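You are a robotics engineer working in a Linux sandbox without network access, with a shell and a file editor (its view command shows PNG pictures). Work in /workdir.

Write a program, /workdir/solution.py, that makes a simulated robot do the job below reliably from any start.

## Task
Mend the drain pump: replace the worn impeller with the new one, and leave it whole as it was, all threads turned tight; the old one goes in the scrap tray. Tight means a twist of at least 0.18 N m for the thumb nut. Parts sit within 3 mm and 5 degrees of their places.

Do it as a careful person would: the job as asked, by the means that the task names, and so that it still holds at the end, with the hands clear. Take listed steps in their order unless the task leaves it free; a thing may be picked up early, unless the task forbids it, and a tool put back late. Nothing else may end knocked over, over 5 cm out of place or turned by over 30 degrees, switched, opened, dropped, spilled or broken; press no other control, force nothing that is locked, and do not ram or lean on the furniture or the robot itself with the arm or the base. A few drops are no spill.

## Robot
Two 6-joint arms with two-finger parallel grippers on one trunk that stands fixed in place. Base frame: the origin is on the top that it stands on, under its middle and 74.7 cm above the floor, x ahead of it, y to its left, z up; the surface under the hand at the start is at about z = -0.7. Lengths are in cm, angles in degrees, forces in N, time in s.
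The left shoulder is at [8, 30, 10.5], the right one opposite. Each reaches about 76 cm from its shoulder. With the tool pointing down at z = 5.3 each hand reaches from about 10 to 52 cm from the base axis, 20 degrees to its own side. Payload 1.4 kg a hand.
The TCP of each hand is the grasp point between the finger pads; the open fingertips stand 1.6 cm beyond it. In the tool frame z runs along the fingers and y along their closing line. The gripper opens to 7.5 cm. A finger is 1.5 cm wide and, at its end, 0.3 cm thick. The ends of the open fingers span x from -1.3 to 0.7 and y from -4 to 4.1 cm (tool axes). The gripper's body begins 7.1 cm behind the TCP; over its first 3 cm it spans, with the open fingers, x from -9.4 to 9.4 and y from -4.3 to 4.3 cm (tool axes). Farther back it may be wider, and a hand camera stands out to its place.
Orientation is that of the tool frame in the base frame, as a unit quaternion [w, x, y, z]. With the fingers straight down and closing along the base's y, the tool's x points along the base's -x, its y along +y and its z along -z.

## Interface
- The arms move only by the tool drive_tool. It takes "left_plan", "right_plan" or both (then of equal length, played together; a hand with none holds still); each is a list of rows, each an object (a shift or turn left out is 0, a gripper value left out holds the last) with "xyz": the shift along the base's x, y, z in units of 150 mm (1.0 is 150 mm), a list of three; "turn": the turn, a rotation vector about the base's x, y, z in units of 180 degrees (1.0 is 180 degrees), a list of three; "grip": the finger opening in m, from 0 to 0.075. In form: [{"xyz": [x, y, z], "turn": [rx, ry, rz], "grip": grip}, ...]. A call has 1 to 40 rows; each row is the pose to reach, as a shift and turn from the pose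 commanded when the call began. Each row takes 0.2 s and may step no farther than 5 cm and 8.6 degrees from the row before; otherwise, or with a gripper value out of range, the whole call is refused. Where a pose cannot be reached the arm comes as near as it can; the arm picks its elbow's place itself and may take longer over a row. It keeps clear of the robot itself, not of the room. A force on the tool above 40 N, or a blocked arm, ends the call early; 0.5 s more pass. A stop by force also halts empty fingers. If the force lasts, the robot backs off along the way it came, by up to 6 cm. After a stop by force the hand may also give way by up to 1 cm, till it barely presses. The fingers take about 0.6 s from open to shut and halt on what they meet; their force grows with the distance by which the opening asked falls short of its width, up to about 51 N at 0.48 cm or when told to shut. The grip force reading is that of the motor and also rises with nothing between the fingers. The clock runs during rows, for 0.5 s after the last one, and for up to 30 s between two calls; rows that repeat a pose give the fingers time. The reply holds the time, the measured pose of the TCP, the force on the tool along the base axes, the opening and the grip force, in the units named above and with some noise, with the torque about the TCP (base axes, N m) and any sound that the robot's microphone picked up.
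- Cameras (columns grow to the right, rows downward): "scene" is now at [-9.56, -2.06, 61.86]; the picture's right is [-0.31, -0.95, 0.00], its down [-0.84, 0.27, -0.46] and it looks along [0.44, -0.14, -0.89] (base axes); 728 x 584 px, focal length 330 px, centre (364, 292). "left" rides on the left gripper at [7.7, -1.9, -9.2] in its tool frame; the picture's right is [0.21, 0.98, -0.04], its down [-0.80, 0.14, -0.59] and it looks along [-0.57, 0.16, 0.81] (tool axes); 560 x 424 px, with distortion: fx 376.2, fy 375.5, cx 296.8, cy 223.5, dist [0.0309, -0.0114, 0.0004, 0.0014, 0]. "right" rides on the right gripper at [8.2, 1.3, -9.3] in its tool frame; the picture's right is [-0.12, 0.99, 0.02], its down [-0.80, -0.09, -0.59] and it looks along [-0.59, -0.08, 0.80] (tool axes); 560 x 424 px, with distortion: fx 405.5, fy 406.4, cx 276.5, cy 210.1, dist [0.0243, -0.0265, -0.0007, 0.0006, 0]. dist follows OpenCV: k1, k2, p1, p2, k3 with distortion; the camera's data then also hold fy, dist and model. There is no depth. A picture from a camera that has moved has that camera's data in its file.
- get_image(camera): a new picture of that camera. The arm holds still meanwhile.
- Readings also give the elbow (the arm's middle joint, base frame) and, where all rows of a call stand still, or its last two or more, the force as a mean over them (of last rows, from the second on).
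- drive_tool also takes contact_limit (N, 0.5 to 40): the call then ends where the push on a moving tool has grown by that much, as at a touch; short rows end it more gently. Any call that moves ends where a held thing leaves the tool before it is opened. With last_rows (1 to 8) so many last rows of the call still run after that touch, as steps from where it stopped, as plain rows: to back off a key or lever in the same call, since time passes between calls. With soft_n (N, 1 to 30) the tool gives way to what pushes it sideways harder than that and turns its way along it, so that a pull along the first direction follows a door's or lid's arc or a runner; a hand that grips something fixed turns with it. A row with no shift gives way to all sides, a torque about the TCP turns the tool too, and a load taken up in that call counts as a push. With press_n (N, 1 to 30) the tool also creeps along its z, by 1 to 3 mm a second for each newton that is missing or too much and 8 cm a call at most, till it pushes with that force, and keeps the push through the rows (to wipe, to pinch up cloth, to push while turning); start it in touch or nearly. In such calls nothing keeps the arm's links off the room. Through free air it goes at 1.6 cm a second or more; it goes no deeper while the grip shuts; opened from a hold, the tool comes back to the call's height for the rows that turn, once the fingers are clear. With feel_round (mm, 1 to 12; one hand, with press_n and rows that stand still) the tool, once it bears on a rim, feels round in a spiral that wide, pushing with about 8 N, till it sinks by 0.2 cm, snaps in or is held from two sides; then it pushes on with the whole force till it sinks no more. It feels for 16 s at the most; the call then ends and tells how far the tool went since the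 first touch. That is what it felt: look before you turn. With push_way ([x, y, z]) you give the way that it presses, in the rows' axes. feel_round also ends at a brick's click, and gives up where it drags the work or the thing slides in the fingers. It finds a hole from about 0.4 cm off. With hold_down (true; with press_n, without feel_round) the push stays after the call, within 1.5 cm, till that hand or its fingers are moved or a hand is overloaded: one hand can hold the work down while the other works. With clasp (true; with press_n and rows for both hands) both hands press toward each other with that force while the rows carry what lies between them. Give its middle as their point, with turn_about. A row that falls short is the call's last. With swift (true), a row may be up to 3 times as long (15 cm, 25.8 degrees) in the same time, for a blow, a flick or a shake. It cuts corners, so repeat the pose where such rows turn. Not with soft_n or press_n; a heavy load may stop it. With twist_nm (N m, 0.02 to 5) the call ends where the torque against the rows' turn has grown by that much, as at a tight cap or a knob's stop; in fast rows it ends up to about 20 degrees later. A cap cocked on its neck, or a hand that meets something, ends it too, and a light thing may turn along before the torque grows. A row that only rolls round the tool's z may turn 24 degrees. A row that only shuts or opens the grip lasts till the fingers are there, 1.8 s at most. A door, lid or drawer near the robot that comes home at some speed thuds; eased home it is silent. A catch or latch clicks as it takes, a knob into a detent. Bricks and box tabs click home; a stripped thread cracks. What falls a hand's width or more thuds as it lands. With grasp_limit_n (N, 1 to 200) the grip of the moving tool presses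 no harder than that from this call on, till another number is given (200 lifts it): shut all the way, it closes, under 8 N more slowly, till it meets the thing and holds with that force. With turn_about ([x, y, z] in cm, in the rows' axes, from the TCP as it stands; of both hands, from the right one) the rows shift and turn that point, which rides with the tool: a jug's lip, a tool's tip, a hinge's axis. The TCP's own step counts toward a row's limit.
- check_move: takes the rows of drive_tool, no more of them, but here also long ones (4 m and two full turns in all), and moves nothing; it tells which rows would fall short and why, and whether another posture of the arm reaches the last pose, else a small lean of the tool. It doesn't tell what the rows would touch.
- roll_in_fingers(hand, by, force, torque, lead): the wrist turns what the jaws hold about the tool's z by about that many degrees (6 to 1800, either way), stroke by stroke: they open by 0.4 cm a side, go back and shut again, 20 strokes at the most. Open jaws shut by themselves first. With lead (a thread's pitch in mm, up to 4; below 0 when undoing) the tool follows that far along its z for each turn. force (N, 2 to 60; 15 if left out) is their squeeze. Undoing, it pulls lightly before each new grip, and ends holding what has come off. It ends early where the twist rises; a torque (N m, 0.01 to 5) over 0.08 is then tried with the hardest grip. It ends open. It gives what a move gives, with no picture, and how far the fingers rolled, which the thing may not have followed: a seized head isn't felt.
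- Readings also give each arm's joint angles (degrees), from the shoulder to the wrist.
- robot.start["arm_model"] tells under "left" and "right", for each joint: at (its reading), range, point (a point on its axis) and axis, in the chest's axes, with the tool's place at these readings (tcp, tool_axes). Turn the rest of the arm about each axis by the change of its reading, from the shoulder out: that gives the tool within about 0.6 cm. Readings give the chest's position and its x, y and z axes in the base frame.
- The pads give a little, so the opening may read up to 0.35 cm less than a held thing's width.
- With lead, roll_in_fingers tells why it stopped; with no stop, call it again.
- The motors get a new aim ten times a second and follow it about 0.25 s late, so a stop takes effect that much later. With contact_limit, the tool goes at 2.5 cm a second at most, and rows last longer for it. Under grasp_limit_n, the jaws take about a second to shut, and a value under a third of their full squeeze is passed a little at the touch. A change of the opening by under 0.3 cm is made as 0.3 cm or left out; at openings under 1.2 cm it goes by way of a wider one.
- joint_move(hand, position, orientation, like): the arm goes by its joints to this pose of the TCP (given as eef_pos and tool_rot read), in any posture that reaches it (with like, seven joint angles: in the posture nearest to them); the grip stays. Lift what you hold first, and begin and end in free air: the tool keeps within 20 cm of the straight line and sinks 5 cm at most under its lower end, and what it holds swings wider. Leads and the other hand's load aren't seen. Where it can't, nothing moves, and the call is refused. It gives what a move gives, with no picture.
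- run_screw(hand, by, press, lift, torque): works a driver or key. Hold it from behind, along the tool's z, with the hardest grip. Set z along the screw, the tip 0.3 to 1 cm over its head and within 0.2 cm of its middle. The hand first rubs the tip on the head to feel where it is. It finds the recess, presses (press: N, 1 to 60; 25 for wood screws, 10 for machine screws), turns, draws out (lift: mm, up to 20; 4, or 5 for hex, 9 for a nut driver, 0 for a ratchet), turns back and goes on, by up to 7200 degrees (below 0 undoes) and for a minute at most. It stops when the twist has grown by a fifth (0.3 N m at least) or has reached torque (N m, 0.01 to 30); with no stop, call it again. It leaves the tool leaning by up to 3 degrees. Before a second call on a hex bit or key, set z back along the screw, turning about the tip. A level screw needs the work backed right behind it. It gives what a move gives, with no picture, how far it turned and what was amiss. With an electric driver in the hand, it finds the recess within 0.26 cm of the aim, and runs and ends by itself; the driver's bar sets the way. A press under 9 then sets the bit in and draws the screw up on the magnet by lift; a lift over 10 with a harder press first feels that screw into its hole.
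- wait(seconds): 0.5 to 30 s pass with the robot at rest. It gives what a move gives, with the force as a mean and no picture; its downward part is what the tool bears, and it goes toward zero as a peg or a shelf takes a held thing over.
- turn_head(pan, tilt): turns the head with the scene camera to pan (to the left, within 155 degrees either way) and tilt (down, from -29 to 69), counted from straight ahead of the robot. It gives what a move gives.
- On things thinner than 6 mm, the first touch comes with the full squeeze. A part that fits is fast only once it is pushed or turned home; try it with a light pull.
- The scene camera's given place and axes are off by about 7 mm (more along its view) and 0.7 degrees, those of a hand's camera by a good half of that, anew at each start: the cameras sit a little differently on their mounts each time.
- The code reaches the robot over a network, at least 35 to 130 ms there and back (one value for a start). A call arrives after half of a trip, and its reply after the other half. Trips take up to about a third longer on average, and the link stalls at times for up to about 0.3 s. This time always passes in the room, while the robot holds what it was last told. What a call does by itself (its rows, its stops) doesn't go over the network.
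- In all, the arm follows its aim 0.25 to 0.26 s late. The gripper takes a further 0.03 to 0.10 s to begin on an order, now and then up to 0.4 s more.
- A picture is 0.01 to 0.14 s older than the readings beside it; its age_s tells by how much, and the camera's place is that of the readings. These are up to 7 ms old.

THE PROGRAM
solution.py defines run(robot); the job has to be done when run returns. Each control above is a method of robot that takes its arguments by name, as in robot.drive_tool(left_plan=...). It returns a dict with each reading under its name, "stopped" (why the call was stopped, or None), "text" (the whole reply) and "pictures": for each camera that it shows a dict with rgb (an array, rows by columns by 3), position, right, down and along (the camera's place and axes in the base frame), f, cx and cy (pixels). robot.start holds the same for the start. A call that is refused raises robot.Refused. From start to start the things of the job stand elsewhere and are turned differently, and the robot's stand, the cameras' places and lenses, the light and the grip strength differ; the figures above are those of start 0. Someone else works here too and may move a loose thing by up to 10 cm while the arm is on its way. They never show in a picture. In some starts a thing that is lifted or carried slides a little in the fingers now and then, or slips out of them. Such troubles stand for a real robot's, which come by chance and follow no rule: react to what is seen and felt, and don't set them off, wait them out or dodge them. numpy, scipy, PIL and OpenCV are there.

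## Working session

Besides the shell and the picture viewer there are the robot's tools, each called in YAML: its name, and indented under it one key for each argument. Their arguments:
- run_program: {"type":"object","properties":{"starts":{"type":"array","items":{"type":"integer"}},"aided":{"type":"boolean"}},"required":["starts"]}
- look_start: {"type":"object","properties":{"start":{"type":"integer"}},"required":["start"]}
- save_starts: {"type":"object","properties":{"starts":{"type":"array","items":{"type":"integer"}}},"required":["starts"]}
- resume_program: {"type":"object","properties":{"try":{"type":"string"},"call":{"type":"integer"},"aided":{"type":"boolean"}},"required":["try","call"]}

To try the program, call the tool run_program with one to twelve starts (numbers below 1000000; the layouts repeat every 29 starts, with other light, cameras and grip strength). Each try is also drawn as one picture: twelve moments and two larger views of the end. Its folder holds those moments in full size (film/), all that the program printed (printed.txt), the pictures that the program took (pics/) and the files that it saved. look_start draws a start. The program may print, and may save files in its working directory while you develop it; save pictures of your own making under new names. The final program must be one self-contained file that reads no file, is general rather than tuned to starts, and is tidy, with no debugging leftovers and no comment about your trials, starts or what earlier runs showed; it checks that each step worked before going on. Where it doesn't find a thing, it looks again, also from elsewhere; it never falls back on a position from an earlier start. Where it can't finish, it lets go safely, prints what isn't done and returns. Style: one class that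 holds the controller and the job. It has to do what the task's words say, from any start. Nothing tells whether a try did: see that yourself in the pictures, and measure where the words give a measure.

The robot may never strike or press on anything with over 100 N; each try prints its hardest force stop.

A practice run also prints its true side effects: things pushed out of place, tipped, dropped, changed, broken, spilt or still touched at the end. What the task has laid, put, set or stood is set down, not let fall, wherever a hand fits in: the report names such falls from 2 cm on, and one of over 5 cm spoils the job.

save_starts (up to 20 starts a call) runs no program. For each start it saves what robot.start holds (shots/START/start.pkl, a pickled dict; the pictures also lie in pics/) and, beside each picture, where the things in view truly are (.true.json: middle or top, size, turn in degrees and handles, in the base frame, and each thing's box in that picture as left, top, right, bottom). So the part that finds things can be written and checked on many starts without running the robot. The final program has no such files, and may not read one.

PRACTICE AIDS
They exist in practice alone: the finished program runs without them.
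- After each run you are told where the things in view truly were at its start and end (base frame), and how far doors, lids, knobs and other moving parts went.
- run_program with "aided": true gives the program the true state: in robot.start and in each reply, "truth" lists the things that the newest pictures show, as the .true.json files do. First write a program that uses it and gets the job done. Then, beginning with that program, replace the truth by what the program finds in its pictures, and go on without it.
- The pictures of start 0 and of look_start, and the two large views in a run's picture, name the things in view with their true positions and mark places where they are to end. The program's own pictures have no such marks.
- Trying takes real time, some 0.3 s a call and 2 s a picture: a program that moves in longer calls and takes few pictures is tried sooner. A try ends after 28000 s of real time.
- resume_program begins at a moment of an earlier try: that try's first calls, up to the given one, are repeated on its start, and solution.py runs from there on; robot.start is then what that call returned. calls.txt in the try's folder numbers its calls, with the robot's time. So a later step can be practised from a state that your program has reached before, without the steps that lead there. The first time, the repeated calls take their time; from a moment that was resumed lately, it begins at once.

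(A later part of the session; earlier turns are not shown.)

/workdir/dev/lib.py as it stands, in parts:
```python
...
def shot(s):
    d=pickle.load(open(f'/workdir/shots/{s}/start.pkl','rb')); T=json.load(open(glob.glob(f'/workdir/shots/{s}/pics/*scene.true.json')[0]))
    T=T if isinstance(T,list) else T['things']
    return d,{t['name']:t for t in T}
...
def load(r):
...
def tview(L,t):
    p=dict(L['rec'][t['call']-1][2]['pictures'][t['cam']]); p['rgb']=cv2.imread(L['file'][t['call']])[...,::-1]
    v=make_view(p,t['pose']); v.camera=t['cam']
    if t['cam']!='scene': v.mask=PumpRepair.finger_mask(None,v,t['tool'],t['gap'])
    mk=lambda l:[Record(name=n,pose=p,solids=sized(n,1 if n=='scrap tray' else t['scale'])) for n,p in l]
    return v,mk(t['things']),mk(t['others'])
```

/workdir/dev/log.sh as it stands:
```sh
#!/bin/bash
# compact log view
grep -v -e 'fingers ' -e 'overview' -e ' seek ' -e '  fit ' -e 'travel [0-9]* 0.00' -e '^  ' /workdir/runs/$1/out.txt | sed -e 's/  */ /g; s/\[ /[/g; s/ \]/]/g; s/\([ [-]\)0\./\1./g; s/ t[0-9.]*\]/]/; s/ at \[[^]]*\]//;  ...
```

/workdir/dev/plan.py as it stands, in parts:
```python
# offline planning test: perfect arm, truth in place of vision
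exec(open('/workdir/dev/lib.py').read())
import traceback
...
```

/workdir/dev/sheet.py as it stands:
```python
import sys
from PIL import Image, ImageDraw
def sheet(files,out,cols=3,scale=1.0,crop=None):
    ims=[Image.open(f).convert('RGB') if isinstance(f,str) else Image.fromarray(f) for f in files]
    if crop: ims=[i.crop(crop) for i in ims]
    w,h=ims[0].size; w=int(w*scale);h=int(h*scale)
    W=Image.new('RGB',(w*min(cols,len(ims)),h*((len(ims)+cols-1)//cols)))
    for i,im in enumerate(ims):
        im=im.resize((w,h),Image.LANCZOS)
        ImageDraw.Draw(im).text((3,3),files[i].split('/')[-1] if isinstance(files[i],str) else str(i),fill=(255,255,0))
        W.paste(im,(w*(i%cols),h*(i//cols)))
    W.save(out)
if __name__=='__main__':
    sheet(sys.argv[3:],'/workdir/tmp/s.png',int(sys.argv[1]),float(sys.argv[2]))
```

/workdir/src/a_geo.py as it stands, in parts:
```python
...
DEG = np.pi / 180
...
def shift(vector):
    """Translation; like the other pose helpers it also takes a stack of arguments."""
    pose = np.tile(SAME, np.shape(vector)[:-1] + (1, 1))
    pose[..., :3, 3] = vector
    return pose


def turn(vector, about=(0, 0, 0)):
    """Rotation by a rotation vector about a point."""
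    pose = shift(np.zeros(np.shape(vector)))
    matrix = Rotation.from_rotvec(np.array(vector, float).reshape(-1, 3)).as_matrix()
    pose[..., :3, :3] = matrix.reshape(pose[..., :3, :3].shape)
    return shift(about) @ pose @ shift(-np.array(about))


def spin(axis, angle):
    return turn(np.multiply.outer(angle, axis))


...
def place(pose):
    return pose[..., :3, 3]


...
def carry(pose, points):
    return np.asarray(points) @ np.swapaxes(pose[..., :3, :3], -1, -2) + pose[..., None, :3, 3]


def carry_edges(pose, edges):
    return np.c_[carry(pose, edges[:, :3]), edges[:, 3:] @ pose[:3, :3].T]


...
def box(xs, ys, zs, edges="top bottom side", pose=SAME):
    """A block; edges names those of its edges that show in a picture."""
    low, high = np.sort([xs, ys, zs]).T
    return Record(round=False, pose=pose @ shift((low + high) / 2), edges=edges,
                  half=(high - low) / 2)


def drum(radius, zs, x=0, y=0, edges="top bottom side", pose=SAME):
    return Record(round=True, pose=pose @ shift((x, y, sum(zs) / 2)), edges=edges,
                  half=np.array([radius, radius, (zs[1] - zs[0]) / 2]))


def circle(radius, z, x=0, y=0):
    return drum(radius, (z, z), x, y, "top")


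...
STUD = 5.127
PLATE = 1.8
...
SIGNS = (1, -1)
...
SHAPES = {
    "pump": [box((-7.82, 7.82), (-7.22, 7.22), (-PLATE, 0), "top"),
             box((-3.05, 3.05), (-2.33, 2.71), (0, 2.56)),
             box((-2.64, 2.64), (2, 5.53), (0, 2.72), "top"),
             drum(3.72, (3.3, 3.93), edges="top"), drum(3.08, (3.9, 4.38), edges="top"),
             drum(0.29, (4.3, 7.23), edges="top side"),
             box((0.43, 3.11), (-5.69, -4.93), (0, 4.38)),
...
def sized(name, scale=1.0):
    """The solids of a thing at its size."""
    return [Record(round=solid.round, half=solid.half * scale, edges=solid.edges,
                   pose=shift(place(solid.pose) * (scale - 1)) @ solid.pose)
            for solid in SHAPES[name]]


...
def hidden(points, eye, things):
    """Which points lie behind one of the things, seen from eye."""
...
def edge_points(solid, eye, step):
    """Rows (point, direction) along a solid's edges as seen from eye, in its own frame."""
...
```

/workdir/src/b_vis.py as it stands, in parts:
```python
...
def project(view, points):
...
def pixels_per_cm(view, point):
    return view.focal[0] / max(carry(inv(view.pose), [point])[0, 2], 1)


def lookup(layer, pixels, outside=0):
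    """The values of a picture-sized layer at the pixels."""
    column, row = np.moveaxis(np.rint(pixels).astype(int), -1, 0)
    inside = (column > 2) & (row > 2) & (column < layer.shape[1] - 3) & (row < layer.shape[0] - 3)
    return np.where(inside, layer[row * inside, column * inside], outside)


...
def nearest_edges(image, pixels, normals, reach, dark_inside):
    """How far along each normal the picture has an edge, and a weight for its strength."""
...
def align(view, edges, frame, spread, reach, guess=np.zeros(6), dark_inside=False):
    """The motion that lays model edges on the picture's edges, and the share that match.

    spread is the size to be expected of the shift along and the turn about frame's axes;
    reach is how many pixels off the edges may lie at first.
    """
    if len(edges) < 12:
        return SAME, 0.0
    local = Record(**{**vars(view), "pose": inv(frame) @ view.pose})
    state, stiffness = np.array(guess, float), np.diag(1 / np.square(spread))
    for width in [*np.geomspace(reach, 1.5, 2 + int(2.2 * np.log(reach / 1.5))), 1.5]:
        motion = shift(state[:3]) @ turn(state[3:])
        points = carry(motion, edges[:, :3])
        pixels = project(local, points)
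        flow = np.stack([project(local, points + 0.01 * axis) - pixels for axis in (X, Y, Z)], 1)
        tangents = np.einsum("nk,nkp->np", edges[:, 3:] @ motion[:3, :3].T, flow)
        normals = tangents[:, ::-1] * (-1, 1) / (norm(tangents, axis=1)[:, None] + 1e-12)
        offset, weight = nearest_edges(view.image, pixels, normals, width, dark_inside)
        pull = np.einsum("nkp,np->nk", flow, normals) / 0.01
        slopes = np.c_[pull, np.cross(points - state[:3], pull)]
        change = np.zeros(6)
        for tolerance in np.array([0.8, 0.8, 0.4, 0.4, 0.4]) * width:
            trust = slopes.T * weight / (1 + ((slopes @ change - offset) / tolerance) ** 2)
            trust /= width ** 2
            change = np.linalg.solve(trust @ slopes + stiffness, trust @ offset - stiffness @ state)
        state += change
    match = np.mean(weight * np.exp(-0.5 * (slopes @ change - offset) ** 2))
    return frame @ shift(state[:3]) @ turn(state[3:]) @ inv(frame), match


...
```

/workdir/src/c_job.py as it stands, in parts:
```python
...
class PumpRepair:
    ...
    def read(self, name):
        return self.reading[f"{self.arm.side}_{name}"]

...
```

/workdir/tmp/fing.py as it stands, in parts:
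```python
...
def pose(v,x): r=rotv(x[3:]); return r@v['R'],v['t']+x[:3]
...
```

run_program:
  starts: [0,1,2,3,8,9,11,14,15,24,28,29]
  aided: true

```text
start 0: the program ran to its end; ended at 751 s after 470 calls; force stops 0; side effects: none; picture: runs/021_start0/film.png
truly, at the start (base frame, cm): new impeller middle [18.8, 7.9, 0.5], turned -106.0 degrees; pump housing middle [17.3, -5.0, 8.1], turned -97.0 degrees; clamp bar middle [18.8, -5.2, 8.8], turned -97.0 degrees; thumb nut middle [19.4, -0.1, 9.6], turned 3.0 degrees; thumb nut middle [18.3, -10.2, 9.6], turned -112.0 degrees; scrap top [21.8, -32.7, -0.3], turned -82.0 degrees; scrap tray middle [21.8, -32.7, 0.8], turned -82.0 degrees; dust filter middle [35.2, -37.6, 0.2], turned -97.0 degrees; leaflet middle [44.2, -4.7, 13.6], turned -94.0 degrees; trim sleeve middle [-3.0, -38.2, 2.2], turned -97.0 degrees
truly, at the end (base frame, cm): pump housing middle [17.3, -4.9, 8.1], turned -97.0 degrees; clamp bar middle [18.8, -5.1, 8.8], turned -97.0 degrees; thumb nut middle [19.4, -0.1, 9.6], turned -71.0 degrees; thumb nut middle [18.3, -10.2, 9.6], turned -111.0 degrees; worn impeller middle [22.2, -34.7, 0.9], turned 35.0 degrees; scrap top [21.8, -32.7, -0.3], turned -82.0 degrees; scrap tray middle [21.8, -32.7, 0.8], turned -82.0 degrees; dust filter middle [35.2, -37.6, 0.2], turned -97.0 degrees; leaflet middle [44.2, -4.7, 13.6], turned -94.0 degrees; trim sleeve middle [-3.0, -38.2, 2.2], turned -97.0 degrees
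Mishap: the worn impeller doesn't lie where it was set down.
Mishap: stopped in row 27 (right hand): the arm was blocked (arm near the robot's body); the commanded pose is now the measured one.
Mishap: the worn impeller doesn't lie where it was set down.
Mishap: stopped in row 9 (right hand): the arm was blocked (arm near the robot's body); the commanded pose is now the measured one.

start 1: the program ran to its end; ended at 873 s after 564 calls; force stops 0; side effects: none; picture: runs/021_start1/film.png
truly, at the start (base frame, cm): new impeller middle [10.9, -2.1, 0.2], turned 164.0 degrees; pump housing middle [19.7, -14.2, 7.6], turned -85.0 degrees; clamp bar middle [21.2, -14.1, 8.3], turned -85.0 degrees; thumb nut middle [20.8, -9.2, 9.1], turned 155.0 degrees; thumb nut middle [21.5, -19.0, 9.1], turned -115.0 degrees; scrap top [29.0, -37.8, -0.5], turned -91.0 degrees; scrap tray middle [29.0, -37.8, 0.6], turned -91.0 degrees; dust filter middle [48.7, -46.0, -0.1], turned -23.0 degrees; leaflet middle [48.1, -3.7, 13.3], turned -97.0 degrees; trim sleeve middle [4.3, -48.3, 2.0], turned -36.0 degrees
truly, at the end (base frame, cm): pump housing middle [19.7, -14.3, 7.6], turned -87.0 degrees; clamp bar middle [21.1, -14.2, 8.3], turned -85.0 degrees; thumb nut middle [20.8, -9.2, 9.0], turned 25.0 degrees; thumb nut middle [21.5, -19.0, 9.0], turned 22.0 degrees; worn impeller middle [28.8, -35.6, 0.6], turned -83.0 degrees; scrap top [29.0, -37.8, -0.5], turned -91.0 degrees; scrap tray middle [29.0, -37.8, 0.6], turned -91.0 degrees; trim sleeve middle [4.3, -48.3, 2.0], turned -36.0 degrees; dust filter middle [48.7, -46.0, -0.1], turned -23.0 degrees; leaflet middle [48.1, -3.7, 13.3], turned -97.0 degrees
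Mishap: the new impeller can't be made out over the pump.
Mishap: the clamp bar doesn't go on.
Mishap: the clamp bar doesn't go on.

start 2: the program ran to its end; ended at 279 s after 141 calls; force stops 0; side effects: none; picture: runs/021_start2/film.png
truly, at the start (base frame, cm): new impeller middle [0.8, 9.5, 1.3], turned -104.0 degrees; pump housing middle [12.9, -8.8, 9.2], turned -86.0 degrees; clamp bar middle [14.5, -8.7, 10.0], turned -86.0 degrees; thumb nut middle [14.2, -3.3, 10.9], turned -38.0 degrees; thumb nut middle [14.9, -14.1, 10.9], turned 92.0 degrees; scrap top [21.8, -36.3, 0.4], turned -90.0 degrees; dust filter middle [36.4, -38.4, 0.9], turned -103.0 degrees; scrap tray middle [21.8, -36.3, 1.5], turned -90.0 degrees; leaflet middle [39.0, -3.5, 12.8], turned -101.0 degrees; trim sleeve middle [-0.2, -42.0, 2.9], turned -100.0 degrees
truly, at the end (base frame, cm): new impeller middle [0.8, 9.5, 1.3], turned -104.0 degrees; pump housing middle [12.9, -8.8, 9.2], turned -86.0 degrees; clamp bar middle [9.6, -52.1, 0.7], turned 100.0 degrees; thumb nut middle [20.3, 5.0, 1.0], turned 14.0 degrees; thumb nut middle [11.5, 4.7, 1.0], turned -116.0 degrees; scrap top [21.8, -36.3, 0.4], turned -90.0 degrees; trim sleeve middle [-0.2, -42.0, 2.9], turned -100.0 degrees; scrap tray middle [21.8, -36.3, 1.5], turned -90.0 degrees; dust filter middle [36.4, -38.4, 0.9], turned -103.0 degrees; leaflet middle [39.0, -3.5, 12.8], turned -101.0 degrees
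Mishap: there is no clear way for the arm.
Mishap: there is no clear way for the arm.
Mishap: there is no clear way for the arm.
Mishap: there is no clear way for the arm.
Mishap: there is no clear way for the arm.
Mishap: there is no clear way for the arm.
Mishap: there is no clear way for the arm.
Mishap: there is no clear way for the arm.
CRASH  RuntimeError(f"the {part.name} could not be put in its place")
RuntimeError: the housing could not be put in its place

start 3: the program ran to its end; ended at 727 s after 419 calls; force stops 0; side effects: none; picture: runs/021_start3/film.png
truly, at the start (base frame, cm): new impeller middle [22.5, 37.2, 0.5], turned -124.0 degrees; pump housing middle [17.4, 14.7, 8.4], turned -88.0 degrees; clamp bar middle [19.0, 14.7, 9.2], turned -88.0 degrees; thumb nut middle [18.8, 20.1, 10.0], turned 112.0 degrees; thumb nut middle [19.2, 9.4, 10.0], turned 8.0 degrees; scrap top [25.6, -10.6, -0.3], turned -83.0 degrees; dust filter middle [38.7, -20.1, 0.1], turned -33.0 degrees; leaflet middle [48.6, 17.3, 13.4], turned -88.0 degrees; scrap tray middle [25.6, -10.6, 0.8], turned -83.0 degrees; trim sleeve middle [7.5, -13.4, 2.2], turned -78.0 degrees
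truly, at the end (base frame, cm): pump housing middle [17.3, 14.7, 8.4], turned -89.0 degrees; clamp bar middle [18.9, 14.7, 9.2], turned -89.0 degrees; thumb nut middle [18.8, 20.1, 10.0], turned -126.0 degrees; thumb nut middle [19.2, 9.4, 10.0], turned -7.0 degrees; worn impeller middle [25.3, -8.7, 0.9], turned -114.0 degrees; scrap top [25.6, -10.6, -0.3], turned -83.0 degrees; dust filter middle [38.7, -20.1, 0.1], turned -33.0 degrees; scrap tray middle [25.6, -10.6, 0.8], turned -83.0 degrees; leaflet middle [48.6, 17.3, 13.4], turned -88.0 degrees; trim sleeve middle [7.5, -13.4, 2.2], turned -78.0 degrees

start 8: the program ran to its end; ended at 1151 s after 723 calls; force stops 0; side effects: none; picture: runs/021_start8/film.png
truly, at the start (base frame, cm): new impeller middle [8.7, 0.0, 0.3], turned -6.0 degrees; pump housing middle [16.6, -14.8, 8.2], turned -89.0 degrees; clamp bar middle [18.2, -14.7, 9.0], turned -89.0 degrees; thumb nut middle [18.2, -9.4, 9.8], turned -6.0 degrees; thumb nut middle [18.3, -20.1, 9.8], turned 32.0 degrees; scrap top [25.1, -41.6, -0.5], turned -103.0 degrees; scrap tray middle [25.1, -41.6, 0.6], turned -103.0 degrees; dust filter middle [43.1, -49.6, 0.0], turned -22.0 degrees; leaflet middle [38.1, -9.4, 13.3], turned -88.0 degrees; trim sleeve middle [-1.5, -49.7, 2.0], turned -119.0 degrees
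truly, at the end (base frame, cm): pump housing middle [16.6, -14.7, 8.2], turned -90.0 degrees; clamp bar middle [18.3, -14.7, 8.9], turned -89.0 degrees; thumb nut middle [18.2, -9.4, 9.8], turned 111.0 degrees; thumb nut middle [18.3, -20.1, 9.8], turned 5.0 degrees; worn impeller middle [24.7, -43.6, 0.7], turned 137.0 degrees; scrap top [25.1, -41.6, -0.5], turned -103.0 degrees; scrap tray middle [25.1, -41.6, 0.6], turned -103.0 degrees; leaflet middle [38.1, -9.4, 13.3], turned -88.0 degrees; dust filter middle [43.1, -49.6, 0.0], turned -22.0 degrees; trim sleeve middle [-1.5, -49.7, 2.0], turned -119.0 degrees
Mishap: the housing slipped out of the fingers.
Mishap: the clamp bar doesn't go on.
Mishap: the clamp bar doesn't go on.
Mishap: the clamp bar doesn't go on.
Mishap: the clamp bar doesn't go on.
Mishap: the clamp bar doesn't go on.

start 9: the program ran to its end; ended at 560 s after 340 calls; force stops 0; side effects: none; picture: runs/021_start9/film.png
truly, at the start (base frame, cm): new impeller middle [11.1, 1.5, 0.9], turned 67.0 degrees; pump housing middle [13.4, -13.6, 8.9], turned -96.0 degrees; clamp bar middle [15.0, -13.8, 9.7], turned -96.0 degrees; thumb nut middle [15.7, -8.4, 10.6], turned -129.0 degrees; thumb nut middle [14.4, -19.2, 10.6], turned -147.0 degrees; dust filter middle [39.2, -49.8, 0.5], turned -65.0 degrees; leaflet middle [43.2, -7.2, 12.3], turned -114.0 degrees; scrap tray middle [17.7, -42.2, 1.2], turned -93.0 degrees
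truly, at the end (base frame, cm): new impeller middle [18.0, -0.9, 0.9], turned 64.0 degrees; clamp bar middle [4.3, -51.6, 0.4], turned 80.0 degrees; shaft clip middle [28.2, -30.9, 0.4], turned 121.0 degrees; thumb nut middle [22.5, -1.3, 0.7], turned -76.0 degrees; leaflet middle [43.2, -7.2, 12.3], turned -114.0 degrees; scrap tray middle [17.7, -42.2, 1.2], turned -93.0 degrees
Mishap: the new impeller is not where it was seen.
Mishap: the new impeller is not where it was seen.
Mishap: the fingers didn't close on the new impeller.
Mishap: drive_tool was refused: row 1 steps farther than a row can; nothing moved.
Mishap: drive_tool was refused: row 1 steps farther than a row can; nothing moved.
Mishap: drive_tool was refused: row 1 steps farther than a row can; nothing moved.
Mishap: drive_tool was refused: row 1 steps farther than a row can; nothing moved.
Mishap: drive_tool was refused: row 1 steps farther than a row can; nothing moved.
CRASH imeError(f"the {part.name} could not be put in its place")
RuntimeError: the new impeller could not be put in its place

start 11: the program ran to its end; ended at 730 s after 433 calls; force stops 0; side effects: none; picture: runs/021_start11/film.png
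truly, at the start (base frame, cm): new impeller middle [36.9, 15.4, 0.7], turned -58.0 degrees; pump housing middle [19.7, 12.0, 8.3], turned -101.0 degrees; clamp bar middle [21.2, 11.7, 9.0], turned -101.0 degrees; thumb nut middle [22.2, 16.8, 9.9], turned 11.0 degrees; thumb nut middle [20.3, 6.7, 9.8], turned -101.0 degrees; scrap top [22.5, -14.0, -0.1], turned -97.0 degrees; dust filter middle [35.1, -28.3, 0.3], turned -71.0 degrees; leaflet middle [52.8, 7.8, 13.6], turned -100.0 degrees; scrap tray middle [22.5, -14.0, 1.0], turned -97.0 degrees; trim sleeve middle [2.6, -16.6, 2.4], turned -101.0 degrees
truly, at the end (base frame, cm): pump housing middle [19.6, 12.0, 8.3], turned -101.0 degrees; clamp bar middle [21.1, 11.7, 9.0], turned -101.0 degrees; thumb nut middle [22.2, 16.8, 9.8], turned -79.0 degrees; thumb nut middle [20.3, 6.7, 9.8], turned -87.0 degrees; worn impeller middle [22.8, -12.1, 1.1], turned -68.0 degrees; scrap top [22.5, -14.0, -0.1], turned -97.0 degrees; dust filter middle [35.1, -28.3, 0.3], turned -71.0 degrees; scrap tray middle [22.5, -14.0, 1.0], turned -97.0 degrees; leaflet middle [52.8, 7.8, 13.6], turned -100.0 degrees; trim sleeve middle [2.6, -16.6, 2.4], turned -101.0 degrees

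start 14: the program ran to its end; ended at 663 s after 381 calls; force stops 0; side effects: none; picture: runs/021_start14/film.png
truly, at the start (base frame, cm): new impeller middle [13.8, 6.3, 0.5], turned 113.0 degrees; pump housing middle [17.6, 17.2, 8.5], turned -93.0 degrees; clamp bar middle [19.2, 17.1, 9.3], turned -93.0 degrees; thumb nut middle [19.5, 22.5, 10.2], turned 79.0 degrees; thumb nut middle [18.9, 11.7, 10.1], turned -93.0 degrees; scrap top [23.1, -12.2, -0.3], turned -84.0 degrees; leaflet middle [48.5, 24.0, 13.1], turned -110.0 degrees; dust filter middle [40.5, -18.8, 0.1], turned -64.0 degrees; scrap tray middle [23.1, -12.2, 0.8], turned -84.0 degrees; trim sleeve middle [-0.9, -14.5, 2.2], turned -83.0 degrees
truly, at the end (base frame, cm): pump housing middle [17.6, 17.2, 8.5], turned -94.0 degrees; clamp bar middle [19.1, 17.2, 9.3], turned -94.0 degrees; thumb nut middle [19.5, 22.5, 10.1], turned 160.0 degrees; thumb nut middle [18.9, 11.7, 10.1], turned 59.0 degrees; worn impeller middle [23.0, -10.3, 0.9], turned -94.0 degrees; scrap top [23.1, -12.2, -0.3], turned -84.0 degrees; dust filter middle [40.5, -18.8, 0.1], turned -64.0 degrees; leaflet middle [48.5, 24.0, 13.1], turned -110.0 degrees; scrap tray middle [23.1, -12.2, 0.8], turned -84.0 degrees; trim sleeve middle [-0.9, -14.5, 2.2], turned -83.0 degrees

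start 15: the program ran to its end; ended at 778 s after 532 calls; force stops 0; side effects: none; picture: runs/021_start15/film.png
truly, at the start (base frame, cm): new impeller middle [13.9, 5.3, 0.7], turned -96.0 degrees; pump housing middle [13.1, 16.9, 8.0], turned -91.0 degrees; clamp bar middle [14.5, 16.9, 8.7], turned -91.0 degrees; thumb nut middle [14.6, 21.7, 9.6], turned -148.0 degrees; thumb nut middle [14.5, 12.0, 9.6], turned -140.0 degrees; scrap top [19.6, -11.5, 0.0], turned -95.0 degrees; leaflet middle [42.6, 24.4, 12.5], turned -96.0 degrees; dust filter middle [34.5, -15.4, 0.5], turned -36.0 degrees; scrap tray middle [19.6, -11.5, 1.1], turned -95.0 degrees
truly, at the end (base frame, cm): pump housing middle [13.1, 16.9, 8.0], turned -91.0 degrees; clamp bar middle [14.5, 16.8, 8.7], turned -91.0 degrees; thumb nut middle [14.6, 21.7, 9.4], turned -40.0 degrees; thumb nut middle [14.5, 12.0, 9.4], turned 17.0 degrees; worn impeller middle [20.1, -9.5, 1.1], turned -111.0 degrees; scrap top [19.6, -11.5, 0.0], turned -95.0 degrees; dust filter middle [34.5, -15.4, 0.5], turned -36.0 degrees; leaflet middle [42.6, 24.4, 12.5], turned -96.0 degrees; scrap tray middle [19.6, -11.5, 1.1], turned -95.0 degrees

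start 24: the program ran to its end; ended at 667 s after 407 calls; force stops 0; side effects: none; picture: runs/021_start24/film.png
truly, at the start (base frame, cm): new impeller middle [14.2, 0.2, 0.8], turned 44.0 degrees; pump housing middle [17.5, 13.8, 8.4], turned -104.0 degrees; clamp bar middle [18.9, 13.4, 9.1], turned -104.0 degrees; thumb nut middle [20.2, 18.3, 9.9], turned 47.0 degrees; thumb nut middle [17.7, 8.5, 9.9], turned 178.0 degrees; scrap top [18.0, -14.5, 0.0], turned -92.0 degrees; dust filter middle [36.1, -22.3, 0.5], turned -39.0 degrees; leaflet middle [46.5, 5.0, 12.4], turned -121.0 degrees; scrap tray middle [18.0, -14.5, 1.1], turned -92.0 degrees
truly, at the end (base frame, cm): pump housing middle [17.4, 13.8, 8.4], turned -105.0 degrees; clamp bar middle [18.8, 13.4, 9.1], turned -105.0 degrees; thumb nut middle [20.2, 18.3, 9.9], turned -94.0 degrees; thumb nut middle [17.7, 8.5, 9.9], turned -22.0 degrees; worn impeller middle [17.9, -12.5, 1.2], turned -152.0 degrees; scrap top [18.0, -14.5, 0.0], turned -92.0 degrees; dust filter middle [36.1, -22.3, 0.5], turned -39.0 degrees; scrap tray middle [18.0, -14.5, 1.1], turned -92.0 degrees; leaflet middle [46.5, 5.0, 12.4], turned -121.0 degrees

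start 28: the program ran to its end; ended at 336 s after 214 calls; force stops 0; side effects: none; picture: runs/021_start28/film.png
truly, at the start (base frame, cm): new impeller middle [10.6, 12.7, 0.8], turned 33.0 degrees; pump housing middle [13.5, -6.4, 8.3], turned -82.0 degrees; clamp bar middle [15.0, -6.2, 9.0], turned -82.0 degrees; thumb nut middle [14.3, -1.3, 9.8], turned -157.0 degrees; thumb nut middle [15.7, -11.2, 9.9], turned 32.0 degrees; scrap top [24.4, -30.8, 0.1], turned -70.0 degrees; dust filter middle [41.4, -30.6, 0.5], turned -50.0 degrees; scrap tray middle [24.4, -30.8, 1.2], turned -70.0 degrees; leaflet middle [39.9, 0.7, 12.4], turned -91.0 degrees; trim sleeve middle [-0.9, -40.1, 2.6], turned -123.0 degrees
truly, at the end (base frame, cm): new impeller middle [10.6, 12.7, 0.8], turned 33.0 degrees; pump housing middle [0.6, -11.9, 2.6], turned -140.0 degrees; clamp bar middle [9.3, -50.3, 0.3], turned 100.0 degrees; leaflet middle [39.9, 0.7, 12.4], turned -91.0 degrees
Mishap: drive_tool was refused: row 1 steps farther than a row can; nothing moved.
Mishap: drive_tool was refused: row 1 steps farther than a row can; nothing moved.
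Mishap: drive_tool was refused: row 1 steps farther than a row can; nothing moved.
Mishap: drive_tool was refused: row 1 steps farther than a row can; nothing moved.
Mishap: drive_tool was refused: row 1 steps farther than a row can; nothing moved.
Mishap: drive_tool was refused: row 1 steps farther than a row can; nothing moved.
Mishap: drive_tool was refused: row 1 steps farther than a row can; nothing moved.
Mishap: drive_tool was refused: row 1 steps farther than a row can; nothing moved.
CRASH imeError(f"the {part.name} could not be put in its place")
RuntimeError: the new impeller could not be put in its place

start 29: the program ran to its end; ended at 674 s after 416 calls; force stops 0; side effects: none; picture: runs/021_start29/film.png
truly, at the start (base frame, cm): new impeller middle [18.8, 7.9, 0.5], turned -106.0 degrees; pump housing middle [17.3, -5.0, 8.1], turned -97.0 degrees; clamp bar middle [18.8, -5.2, 8.8], turned -97.0 degrees; thumb nut middle [19.4, -0.1, 9.6], turned 3.0 degrees; thumb nut middle [18.3, -10.2, 9.6], turned -112.0 degrees; scrap top [21.8, -32.7, -0.3], turned -82.0 degrees; scrap tray middle [21.8, -32.7, 0.8], turned -82.0 degrees; dust filter middle [35.2, -37.6, 0.2], turned -97.0 degrees; leaflet middle [44.2, -4.7, 13.6], turned -94.0 degrees; trim sleeve middle [-3.0, -38.2, 2.2], turned -97.0 degrees
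truly, at the end (base frame, cm): pump housing middle [17.3, -5.0, 8.1], turned -96.0 degrees; clamp bar middle [18.8, -5.1, 8.8], turned -97.0 degrees; thumb nut middle [19.4, -0.1, 9.6], turned -79.0 degrees; thumb nut middle [18.3, -10.2, 9.6], turned -37.0 degrees; worn impeller middle [22.1, -34.7, 0.9], turned 176.0 degrees; scrap top [21.8, -32.7, -0.3], turned -82.0 degrees; scrap tray middle [21.8, -32.7, 0.8], turned -82.0 degrees; dust filter middle [35.2, -37.6, 0.2], turned -97.0 degrees; leaflet middle [44.2, -4.7, 13.6], turned -94.0 degrees; trim sleeve middle [-3.0, -38.2, 2.2], turned -97.0 degrees
```

```bash
cd /workdir; for s in 0 2 9 28; do echo == $s; bash dev/log.sh 021_start$s 200 | grep -B4 -m$([ $s = 9 -o $s = 0 ] && echo 4 || echo 1) MISHAP | cut -c1-190; done
```

```text
== 0
[172] follow scrap tray .66 .81 [-.15 .36 -.11] err [.16 .1 .15] yaw 97.4/-82.0 tilt .4/0
[174] hold worn impeller .71 .72 [-.2 . 3.18] [-.61 .21] err [.27 .2 .02] yaw 157.3/157.0 tilt .6/1
[177] down worn impeller [22.22 -34.59 -.26] -.44
[180] follow worn impeller .73 .17 [-.11 .04 .09] err [.13 .15 .12] yaw 157.0/157.0 tilt .3/0
[180] MISHAP the worn impeller doesn't lie where it was set down ['scrap', 'set_down'] [21.86 -34.47 6.12]
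[184] inspect worn impeller [14.5 -30.5 -.44]
[185] !! drive_tool ["right hand out of reach, approached as far as the arm can: row 27 (row 27: the arm would meet the robot's body; short by 1.9 cm and 5.0 degrees)", 'stops so far: 1', "s
[185] MISHAP stopped in row 27 (right hand): the arm was blocked (arm near the robot's body); the commanded pose is now the measured one ['take', 'reach_for', 'find', 'inspect', 'travel', 'd
--
[205] down worn impeller [22.32 -34.58 -.24] -.44
[206] !! drive_tool ['stops so far: 1']
[207] !! drive_tool ['stops so far: 1']
[208] follow worn impeller .74 .15 [-.06 . .07] err [.16 .12 .11] yaw -22.8/70.0 tilt .2/0
[208] MISHAP the worn impeller doesn't lie where it was set down ['scrap', 'set_down'] [21.98 -34.42 6.05]
[209] !! drive_tool ['stops so far: 1']
[210] !! drive_tool ['stops so far: 1']
[212] inspect worn impeller [15. -30.5 -.44]
[213] !! drive_tool ['stops so far: 2', "stopped in row 9 (right hand): the arm was blocked (arm near the robot's body); the commanded pose is now the measured one"]
[213] MISHAP stopped in row 9 (right hand): the arm was blocked (arm near the robot's body); the commanded pose is now the measured one ['take', 'reach_for', 'find', 'inspect', 'travel', 'dr
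== 2
[124] down clamp bar [10.52 -52.06 .01] -.11
[127] follow clamp bar .74 .79 [.03 .17 .1] err [.95 .2 .08] yaw 100.0/100.0 tilt .3/0
[127] === STEP housing lay_down
[127] travel 199 -inf
[127] MISHAP there is no clear way for the arm ['take', 'reach_into_pump', 'travel'] [10.46 -51.79 4.95]
== 9
[224] inspect new impeller [17. .5 -.11]
[227] found new impeller err [.41 .46 .11] yaw 60.6/64.0 tilt .0/0
[229] follow new impeller .76 .39 [-.54 -.12 -.09] err [-.14 .33 .02] yaw 63.7/64.0 tilt .4/0
[233] follow new impeller .67 .01 [-.08 -.02 .06] err [-.21 .31 .08] yaw 63.2/64.0 tilt .1/0
[234] MISHAP the new impeller is not where it was seen ['take', 'reach_for'] [17.97 -.84 6.38]
--
[299] inspect new impeller [16.5 . -.11]
[302] found new impeller err [.25 .34 .08] yaw 63.1/64.0 tilt .1/0
[304] follow new impeller .76 .35 [-.36 .02 -.01] err [-.12 .35 .07] yaw 63.7/64.0 tilt .4/0
[308] follow new impeller .71 .02 [-.01 -.09 .02] err [-.11 .26 .09] yaw 63.4/64.0 tilt .2/0
[309] MISHAP the new impeller is not where it was seen ['take', 'reach_for'] [18.01 -.73 6.45]
--
[325] !! drive_tool ['right hand out of reach, approached as far as the arm can: row 1 (row 1: joint 6 at its end (1 is at the shoulder); short by .3 cm and 6.0 degrees)']
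[326] !! drive_tool ['right hand out of reach, approached as far as the arm can: row 1 (row 1: joint 6 at its end (1 is at the shoulder); short by .3 cm and 6.0 degrees)']
[327] !! drive_tool ['right hand out of reach, approached as far as the arm can: row 1 (row 1: joint 6 at its end (1 is at the shoulder); short by .3 cm and 6.0 degrees)']
[328] follow new impeller .68 .31 [.05 -.11 .04] err [-.06 .21 .13] yaw 149.2/64.0 tilt .4/0
[332] MISHAP drive_tool was refused: row 1 steps farther than a row can; nothing moved ['back_off', 'rise', 'drive', '_c', 'call'] [17.74 -.74 6.49]
[334] MISHAP drive_tool was refused: row 1 steps farther than a row can; nothing moved ['back_off', 'rise', 'drive', '_c', 'call'] [17.74 -.74 6.49]
== 28
[196] !! drive_tool ['right hand out of reach, approached as far as the arm can: row 1 (row 1: joint 6 at its end (1 is at the shoulder); short by .4 cm and 6.0 degrees)']
[197] !! drive_tool ['right hand out of reach, approached as far as the arm can: row 1 (row 1: joint 6 at its end (1 is at the shoulder); short by .4 cm and 6.0 degrees)']
[198] !! drive_tool ['right hand out of reach, approached as far as the arm can: row 1 (row 1: joint 6 at its end (1 is at the shoulder); short by .4 cm and 6.0 degrees)']
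[199] follow new impeller .66 .18 [-.05 -.21 .06] err [-.16 -.1 .25] yaw 122.8/33.0 tilt .3/0
[200] MISHAP drive_tool was refused: row 1 steps farther than a row can; nothing moved ['take', 'reach_for', 'rise', 'drive', '_c', 'call'] [10.15 12.83 5.2]
```

```bash
cd /workdir && bash dev/log.sh 021_start1 130 | grep -B3 -m1 MISHAP; bash dev/log.sh 021_start8 130 | grep -B3 -A6 -m1 MISHAP; for s in 1 8; do echo == $s; bash dev/log.sh 021_start$s 130 | sed -n '/STEP clamp bar mount/,/MISHAP/p' | head -24 | sed 's/clamp bar //'; done
```

```text
[198] ease new impeller .72 .12 [.05 .05 .83] [.5, .5, 2.4]
[199] ease new impeller -.08 .12 [. .12 .45] [.6, 1.0, 4.1]
[201] hold new impeller .68 .73 [-.01 -. 3.07] [-3.16 .49] err [-.28 .6 -.07] yaw 4.5/95.0 tilt .7/3
[201] MISHAP the new impeller can't be made out over the pump ['mount', 'slide_on', 'line_up', 'sight_in'] [20.67 -13.55 8.85]
[304] hold clamp bar .82 .84 [.1 .02 1.96] [-8.53 -.17] err [.15 -.11 .7] yaw -89.3/-90.0 tilt .8/2
[304] line up clamp bar [-. .09 -.03] [.39 -.68 -.54]
[305] ease clamp bar 2.80 .35 [-.04 .08 3.46] [-1.5, -.4, 6.6]
[305] MISHAP the clamp bar doesn't go on ['mount', 'slide_on'] [18.57 -14.81 14.04]
[307] spot clamp bar 717 [9. -52.] 2.91 22.21
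[309] hold clamp bar .71 .71 [.09 .04 1.95] [-8.68 -.4] err [.3 .03 .65] yaw 120.4/120.0 tilt .6/1
[311] down clamp bar [9.07 -51.98 -.23] -.48
[314] follow clamp bar .79 .84 [.03 .07 .13] err [.3 -.01 .76] yaw 120.1/120.0 tilt .1/0
[316] follow clamp bar .80 .84 [.05 .07 .01] err [.35 .06 .77] yaw 120.4/120.0 tilt .3/0
[320] follow clamp bar .74 .84 [-.01 -.11 -.1] err [.33 -.05 .66] yaw 120.3/120.0 tilt .2/0
== 1
[281] === STEP mount
[283] follow .77 .78 [-.03 -.04 .1] err [-.51 .7 .63] yaw -79.1/-79.0 tilt .1/0
[287] follow .74 .78 [-.02 .11 -.06] err [-.53 .81 .57] yaw -79.2/-79.0 tilt .3/0
[290] hold .77 .79 [-.33 -.02 1.7] [-.65 .75] err [-.58 .75 .68] yaw -79.3/-79.0 tilt 1.4/1
[292] hold .82 .82 [-.34 -.01 1.69] [-.78 .69] err [-.39 .6 .33] yaw -86.0/-85.0 tilt .6/1
[295] hold .79 .80 [-.33 . 1.67] [-.97 .5] err [-.36 .76 -.19] yaw -85.7/-85.0 tilt .6/1
[295] line up [-.05 -.04 -.29] [.03 -.22 -.1]
[296] ease 2.14 .12 [.16 -.09 2.21] [-.7, .0, .5]
[297] ease 1.34 .12 [.17 -.08 2.15] [.1, .4, 5.7]
[300] hold .78 .78 [-.32 .01 1.67] [-.92 .24] err [-.36 .83 -.33] yaw -85.2/-84.0 tilt .2/1
[300] line up [-.01 .01 -.13] [.08 -.07 .7]
[301] ease 1.50 .20 [-.1 -.02 2.15] [.2, .4, 5.0]
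[306] hold .79 .78 [-.31 .01 1.66] [-.89 .11] err [-.4 .89 -.28] yaw -85.6/-85.0 tilt .3/2
[306] line up [-. .04 -.01] [-.33 .24 -.02]
[307] ease 1.50 .28 [.03 -.06 2.12] [-.5, -1.0, 3.1]
[311] hold .80 .80 [-.31 .01 1.65] [-.85 .14] err [-.52 .87 -.33] yaw -85.6/-85.0 tilt .3/1
[311] line up [-.03 -.07 .02] [.32 .09 -.14]
[312] ease 1.47 .20 [-.01 .01 2.19] [.0, -.9, 6.8]
[318] hold .78 .78 [-.31 .01 1.65] [-.83 -.04] err [-.54 .76 -.27] yaw -85.8/-84.0 tilt .3/1
[318] line up [-.06 -.09 -.01] [-.23 -.18 .21]
[319] ease 1.54 .35 [.13 -.15 2.18] [-.5, -.4, 3.4]
[325] hold .78 .78 [-.31 .02 1.64] [-.79 -.1] err [-.64 .86 -.26] yaw -85.5/-84.0 tilt .4/2
[325] line up [-.05 .06 -.04] [-.34 .4 .32]
[326] ease 1.53 .28 [-.01 -.07 2.16] [.7, .1, 4.0]
== 8
[254] === STEP mount
[256] follow .80 .83 [.04 -.11 -.03] err [.45 .05 .74] yaw 120.3/120.0 tilt .1/0
[259] follow .78 .84 [-.07 .03 -.01] err [.38 .08 .73] yaw 120.2/120.0 tilt .3/0
[262] hold .77 .77 [-.04 .05 2.02] [.02 -1.06] err [.39 .13 .77] yaw 120.1/120.0 tilt 1.5/1
[264] hold .84 .84 [-.03 .05 2.02] [.06 -1.43] err [.27 -.05 .57] yaw -88.8/-89.0 tilt .3/1
[269] hold .83 .83 [.04 .05 1.98] [-3.77 -1.41] err [.25 -.12 .98] yaw -89.0/-89.0 tilt 3.1/4
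[269] line up [.05 .02 .3] [.74 -2.99 -.25]
[274] hold .82 .82 [.12 .05 1.92] [-7.91 -1.34] err [.2 -.14 .91] yaw -89.2/-89.0 tilt 4.0/4
[274] line up [.08 .02 .22] [.68 -3.82 -.12]
[278] hold .82 .82 [.12 .05 1.92] [-8.23 -1.32] err [.22 -.19 .89] yaw -89.0/-90.0 tilt .7/1
[278] line up [.08 -. .22] [.54 -.55 -.22]
[279] ease 2.36 .12 [.09 .02 3.57] [-.4, -.2, 10.5]
[282] hold .82 .81 [.12 .05 1.92] [-8.36 -1.27] err [.14 -.22 .86] yaw -88.7/-89.0 tilt .8/1
[282] line up [-.03 .04 -.06] [.11 -.61 .23]
[283] ease 2.92 .20 [-.02 .06 3.5] [-.2, .2, 8.6]
[286] hold .82 .84 [.12 .05 1.92] [-8.38 -1.2] err [.14 -.19 .66] yaw -88.9/-90.0 tilt .5/1
[286] line up [-.05 .03 -.07] [.02 -.46 -.27]
[287] ease 2.85 .28 [-.03 .09 3.55] [-1.0, -.8, 10.8]
[290] hold .82 .83 [.12 .05 1.92] [-8.52 -1.17] err [.18 -.23 .85] yaw -89.2/-90.0 tilt .7/1
[290] line up [-.02 .06 -.15] [-.07 -.76 -.27]
[291] ease 2.90 .20 [-.03 .12 3.49] [-.3, -.8, 7.2]
[295] hold .81 .84 [.12 .04 1.92] [-8.58 -1.08] err [.16 -.13 .79] yaw -89.1/-90.0 tilt .7/1
[295] line up [.01 .05 .02] [.05 -.56 -.27]
[296] ease 2.84 .35 [.04 .05 3.48] [.3, -.3, 5.8]
```

```bash
cd /workdir && cat > tmp/ba3.py <<'E'
exec(open('dev/lib.py').read())
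import os
P0=dict(px=7.82,py=7.22,pz=0.,mx=3.05,my0=-2.33,my1=2.71,mz=2.56,cx=2.64,cy=5.53,cz=2.72,fr=3.72,fz=3.93,rr=3.08,rz=4.38,shz=7.23,
 kx0=.43,kx1=3.11,ky0=-5.69,ky1=-4.93,kz=4.38,kt=5.84,sx=6.95,sy=6.35,ex=6.01,ey=1.,ez=3.7,slr=.57,str=.27,stz=9.21,
 hr=3.41,hz=3.07,ir=1.49,iz=6.07,ol=6.5,bx=6.5,by=2.02,bz=7.09,bh=1.56,bfx=3.15,bfz=1.27,nz=7.6)
def model(P):
    p=Record(**P)
    return {"pump": [box((-p.px,p.px),(-p.py,p.py),(-PLATE,p.pz),"top"),box((-p.mx,p.mx),(p.my0,p.my1),(p.pz,p.mz)),box((-p.cx,p.cx),(2,p.cy),(0,p.cz),"top"),
      drum(p.fr,(3.3,p.fz),edges="top"),drum(p.rr,(3.9,p.rz),edges="top"),drum(0.29,(4.3,p.shz),edges="top side"),box((p.kx0,p.kx1),(p.ky0,p.ky1),(p.pz,p.kz)),
      *(box((x,x+0.31),(p.ky0,p.ky1),(4.3,p.kt)) for x in (p.kx0,p.kx1-.31)),*(circle(0.39,p.pz+.05,a*p.sx,b*p.sy) for a in SIGNS for b in SIGNS),
      *(box((a*3.3,a*p.ex),(-p.ey,p.ey),(3.3,p.ez),"top") for a in SIGNS),*(drum(p.slr,(3.7,7),a*STUD,edges="side") for a in SIGNS),*(drum(p.str,(7,p.stz),a*STUD,edges="top side") for a in SIGNS)],
     "housing":[drum(p.hr,(0,p.hz)),drum(p.ir,(3,p.iz),edges="top side"),circle(1.07,p.iz),drum(1,(1,p.ol),1.78,1.47,"top side",spin(X,90*DEG))],
     "thumb nut":[drum(1.195,(.56+p.nz-7.6,1.86+p.nz-7.6)),drum(0.7,(0,0.6),edges=""),circle(0.32,1.86+p.nz-7.6)],
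     "clamp bar":[box((-p.bx,p.bx),(-p.by,p.by),(0,0.49)),circle(p.bh,0.49),*(circle(0.36,0.49,a*STUD) for a in SIGNS),*(box((-p.bfx,p.bfx),(a*1.82,a*2.03),(0.4,p.bfz),"top") for a in SIGNS)]}
K=list(P0)
def setP(P,th,s):
    SHAPES.update(model(P)); S={n:sized(n,s) for n in {x.name for x in th}}
    for x in th: x.solids=S[x.name]
def alledges(v,th):
    eye=place(v.pose); step=7/pixels_per_cm(v,place(th[0].pose))
    return np.vstack([carry_edges(x.pose@s.pose,edge_points(s,carry(inv(x.pose@s.pose),[eye])[0],step)) for x in th for s in x.solids])
def system(v,th,ot,width):
    E=alledges(v,th); ok=(lookup(v.mask,project(v,E[:,:3]),1)==0)&~hidden(E[:,:3],place(v.pose),th+ot); e=E[ok]
    px=project(v,e[:,:3]); flow=np.stack([project(v,e[:,:3]+.01*a)-px for a in (X,Y,Z)],1)/.01
    tg=np.einsum('nk,nkp->np',e[:,3:],flow); n=tg[:,::-1]*(-1,1)/(norm(tg,axis=1)[:,None]+1e-12)
    off,w=nearest_edges(v.image,px,n,width,False); pull=np.einsum('nkp,np->nk',flow,n)
    return E,ok,off,w,pull
for r in sys.argv[1:]:
    L=load(r); V=[]; P=dict(P0); s=L['scale']
    for t in L['tr']:
        if t['things'][0][0]=='worn impeller': break
        if t['cam']!='scene' and t['things'][0][0]=='pump' and t['match']>.5: t['scale']=s; V.append(tview(L,t))
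    for it,width in enumerate((3,2.5,2,1.5,1.5)):
        H=np.eye(len(K))*100.; g=-100*np.array([P[k]-P0[k] for k in K]); back=[]; M=[]
        for v,th,ot in V:
            setP(P,th,s); E,ok,off,w,pull=system(v,th,ot,width); M.append(np.mean(w*np.exp(-.5*off**2)))
            w=w/(1+(off/(.5*width))**2); c=place(th[0].pose)+6*Z
            A=np.c_[pull,np.cross(E[ok,:3]-c,pull)]; B=np.zeros((len(A),len(K)))
            for i,k in enumerate(K):
                setP({**P,k:P[k]+1e-5},th,s); E2=alledges(v,th)
                if E2.shape==E.shape: B[:,i]=((E2-E)[ok,:3]*pull).sum(1)/1e-5
            AA=inv((A.T*w)@A+np.diag([4,4,4,300,300,300])); AB=(A.T*w)@B; Ao=(A.T*w)@off
            H+=(B.T*w)@B-AB.T@AA@AB; g+=(B.T*w)@off-AB.T@AA@Ao; back.append((AA,AB,Ao,c))
        d=np.linalg.solve(H,g)*1.3
        for i,k in enumerate(K): P[k]+=d[i]
        for (v,th,ot),(AA,AB,Ao,c) in zip(V,back):
            x=AA@(Ao-AB@d)
            for t in th: t.pose=shift(x[:3])@turn(x[3:],c)@t.pose
        if it==0: m0=np.mean(M)
    ts=[t for n in L['tru'] for t in L['tru'][n] if t['name']=='clamp bar'][0]['size'][0]/13
    pickle.dump((r,s,ts,m0,np.mean(M),P),open(f'tmp/ba3_{r}.pkl','wb'))
E
export OMP_NUM_THREADS=1 OPENBLAS_NUM_THREADS=1
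(python tmp/ba3.py 021_start{0,1,2,3,8,9} 019_start16 &) ; python tmp/ba3.py 021_start{11,14,15,24,28,29} 019_start10; sleep 20
python - <<'E'
import pickle,glob,numpy as np
R=sorted((pickle.load(open(f,'rb')) for f in glob.glob('/workdir/tmp/ba3_*.pkl')),key=lambda r:r[2])
for r in R: print(r[0][4:],*('%.3f'%x for x in r[1:5]),end=' | ')
s=np.array([r[2] for r in R]); print()
for k in R[0][5]:
    v=np.array([r[5][k] for r in R]); b,a=np.polyfit(s-1,v,1); print(f'{k} {a:.2f} slope {b:.2f} sd {np.std(v-a-b*(s-1)):.3f}',end=' | ')
E
```

```text
start15 0.937 0.938 0.605 0.685 | start1 0.956 0.954 0.562 0.724 | start28 0.973 0.969 0.629 0.760 | start0 0.992 0.992 0.718 0.759 | start29 0.990 0.992 0.710 0.749 | start24 0.990 0.992 0.698 0.740 | start10 0.993 0.992 0.702 0.771 | start11 0.998 1.000 0.681 0.762 | start8 1.031 1.038 0.625 0.687 | start3 1.041 1.046 0.595 0.645 | start2 1.055 1.062 0.607 0.682 | start9 1.061 1.062 0.606 0.674 | start14 1.061 1.062 0.614 0.692 | start16 1.061 1.069 0.577 0.656 | 
px 7.85 slope -1.95 sd 0.081 | py 7.26 slope -1.88 sd 0.063 | pz -0.02 slope 0.48 sd 0.049 | mx 3.03 slope 0.08 sd 0.024 | my0 -2.33 slope -0.16 sd 0.025 | my1 2.66 slope -0.39 sd 0.048 | mz 2.56 slope -0.04 sd 0.033 | cx 2.65 slope 0.02 sd 0.008 | cy 5.50 slope -0.14 sd 0.013 | cz 2.73 slope 0.30 sd 0.023 | fr 3.72 slope -0.03 sd 0.015 | fz 3.94 slope 0.30 sd 0.027 | rr 3.06 slope 0.01 sd 0.010 | rz 4.23 slope 0.49 sd 0.040 | shz 7.25 slope 0.12 sd 0.019 | kx0 0.44 slope -0.09 sd 0.012 | kx1 3.12 slope 0.06 sd 0.009 | ky0 -5.71 slope -0.02 sd 0.012 | ky1 -4.93 slope 0.02 sd 0.011 | kz 4.33 slope 0.30 sd 0.029 | kt 5.87 slope 0.23 sd 0.016 | sx 7.01 slope -0.55 sd 0.059 | sy 6.40 slope -0.67 sd 0.050 | ex 6.02 slope 0.02 sd 0.019 | ey 1.02 slope -0.00 sd 0.018 | ez 3.69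 slope -0.11 sd 0.047 | slr 0.56 slope 0.09 sd 0.019 | str 0.28 slope 0.09 sd 0.009 | stz 9.17 slope -0.15 sd 0.017 | hr 3.41 slope 0.01 sd 0.006 | hz 3.03 slope 0.05 sd 0.007 | ir 1.49 slope -0.01 sd 0.003 | iz 6.04 slope -0.06 sd 0.014 | ol 6.50 slope 0.07 sd 0.013 | bx 6.49 slope -0.00 sd 0.011 | by 2.04 slope 0.06 sd 0.011 | bz 7.09 slope 0.00 sd 0.000 | bh 1.56 slope 0.05 sd 0.005 | bfx 3.15 slope 0.15 sd 0.009 | bfz 1.30 slope -0.08 sd 0.008 | nz 7.62 slope -0.57 sd 0.048 | 
```

```bash
cd /workdir && cat > tmp/b8.py <<'E'
exec(open('dev/lib.py').read())
d,T=shot(0); print([j['range'] for j in d['arm_model']['right']['joints']] if 'joints' in d['arm_model']['right'] else d['arm_model']['right'])
for r,rng in (('021_start28',range(190,200)),('021_start0',(185,213)),('021_start9',range(318,326))):
    L=load(r)
    for n in rng:
        c,k,rep=L['rec'][n-1]
        if c!='get_image': print(n,len(k.get('right_plan',[])),rep.get('right_eef_pos'),rep.get('right_joint angles'),[l[50:] for l in rep['text'].split('\n') if 'short' in l])
E
python tmp/b8.py | cut -c1-250
```

```text
{'at': [0.48, 4.43, 0.0, 100.15, 76.63, 89.72, 0.39], 'range': [[-148.0, 173.0], [-88.0, 118.0], [0.0, 0.0], [2.0, 175.0], [-88.0, 88.0], [2.0, 178.0], [-118.0, 118.0]], 'point': [[6.0, -30.0, -4.09], [8.0, -29.98, 0.0], [8.0, -29.98, 0.0], [10.04, -
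191 15 [10.43, 13.12, 7.32] [88.6, 40.9, 0.0, 60.3, 76.7, 88.4, -61.0] []
193 15 [9.78, 13.28, 5.76] [89.6, 31.1, 0.0, 80.1, 67.2, 88.6, -117.1] ['arm can: row 11 (row 11: joint 6 at its end (1 is at the shoulder); short by 0.3 cm and 6.0 degrees)']
194 5 [9.73, 13.24, 5.69] [89.7, 31.1, 0.0, 80.3, 67.2, 88.6, -117.0] ['arm can: row 1 (row 1: joint 6 at its end (1 is at the shoulder); short by 0.4 cm and 6.0 degrees)']
195 5 [9.7, 13.29, 5.71] [89.7, 31.1, 0.0, 80.3, 67.0, 88.6, -117.1] ['arm can: row 1 (row 1: joint 6 at its end (1 is at the shoulder); short by 0.4 cm and 6.0 degrees)']
196 5 [9.7, 13.29, 5.71] [89.7, 31.1, 0.0, 80.3, 67.0, 88.6, -117.1] ['arm can: row 1 (row 1: joint 6 at its end (1 is at the shoulder); short by 0.4 cm and 6.0 degrees)']
197 5 [9.44, 13.26, 5.7] [90.2, 31.0, 0.0, 80.5, 66.9, 88.9, -117.0] ['arm can: row 1 (row 1: joint 6 at its end (1 is at the shoulder); short by 0.4 cm and 6.0 degrees)']
198 5 [9.41, 13.26, 5.69] [90.2, 31.0, 0.0, 80.5, 66.9, 88.9, -117.0] ['arm can: row 1 (row 1: joint 6 at its end (1 is at the shoulder); short by 0.4 cm and 6.0 degrees)']
185 28 [21.91, -36.59, 16.82] [18.8, -51.9, 0.0, 135.6, 77.6, 117.8, -111.6] ["arm can: row 27 (row 27: the arm would meet the robot's body; short by 1.9 cm and 5.0 degrees)"]
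213 10 [18.17, -26.63, 9.26] [-1.9, -32.9, 0.0, 135.0, 78.6, 92.1, 83.2] []
320 10 [17.53, 0.09, 7.57] [76.8, 7.8, 0.0, 107.7, 61.9, 90.1, -97.8] []
322 14 [17.29, 0.3, 7.08] [76.5, 5.3, 0.0, 111.8, 60.4, 90.0, -117.3] ['arm can: row 4 (row 4: joint 6 at its end (1 is at the shoulder); short by 0.1 cm and 5.0 degrees)']
323 11 [17.21, 0.29, 7.11] [76.6, 5.3, 0.0, 111.8, 60.4, 90.0, -117.3] ['arm can: row 1 (row 1: joint 6 at its end (1 is at the shoulder); short by 0.3 cm and 6.0 degrees)']
324 11 [17.18, 0.31, 7.09] [76.7, 5.3, 0.0, 111.8, 60.4, 89.9, -117.5] ['arm can: row 1 (row 1: joint 6 at its end (1 is at the shoulder); short by 0.3 cm and 6.0 degrees)']
325 11 [17.15, 0.33, 7.03] [76.7, 5.1, 0.0, 112.1, 60.0, 89.9, -117.6] ['arm can: row 1 (row 1: joint 6 at its end (1 is at the shoulder); short by 0.3 cm and 6.0 degrees)']
```

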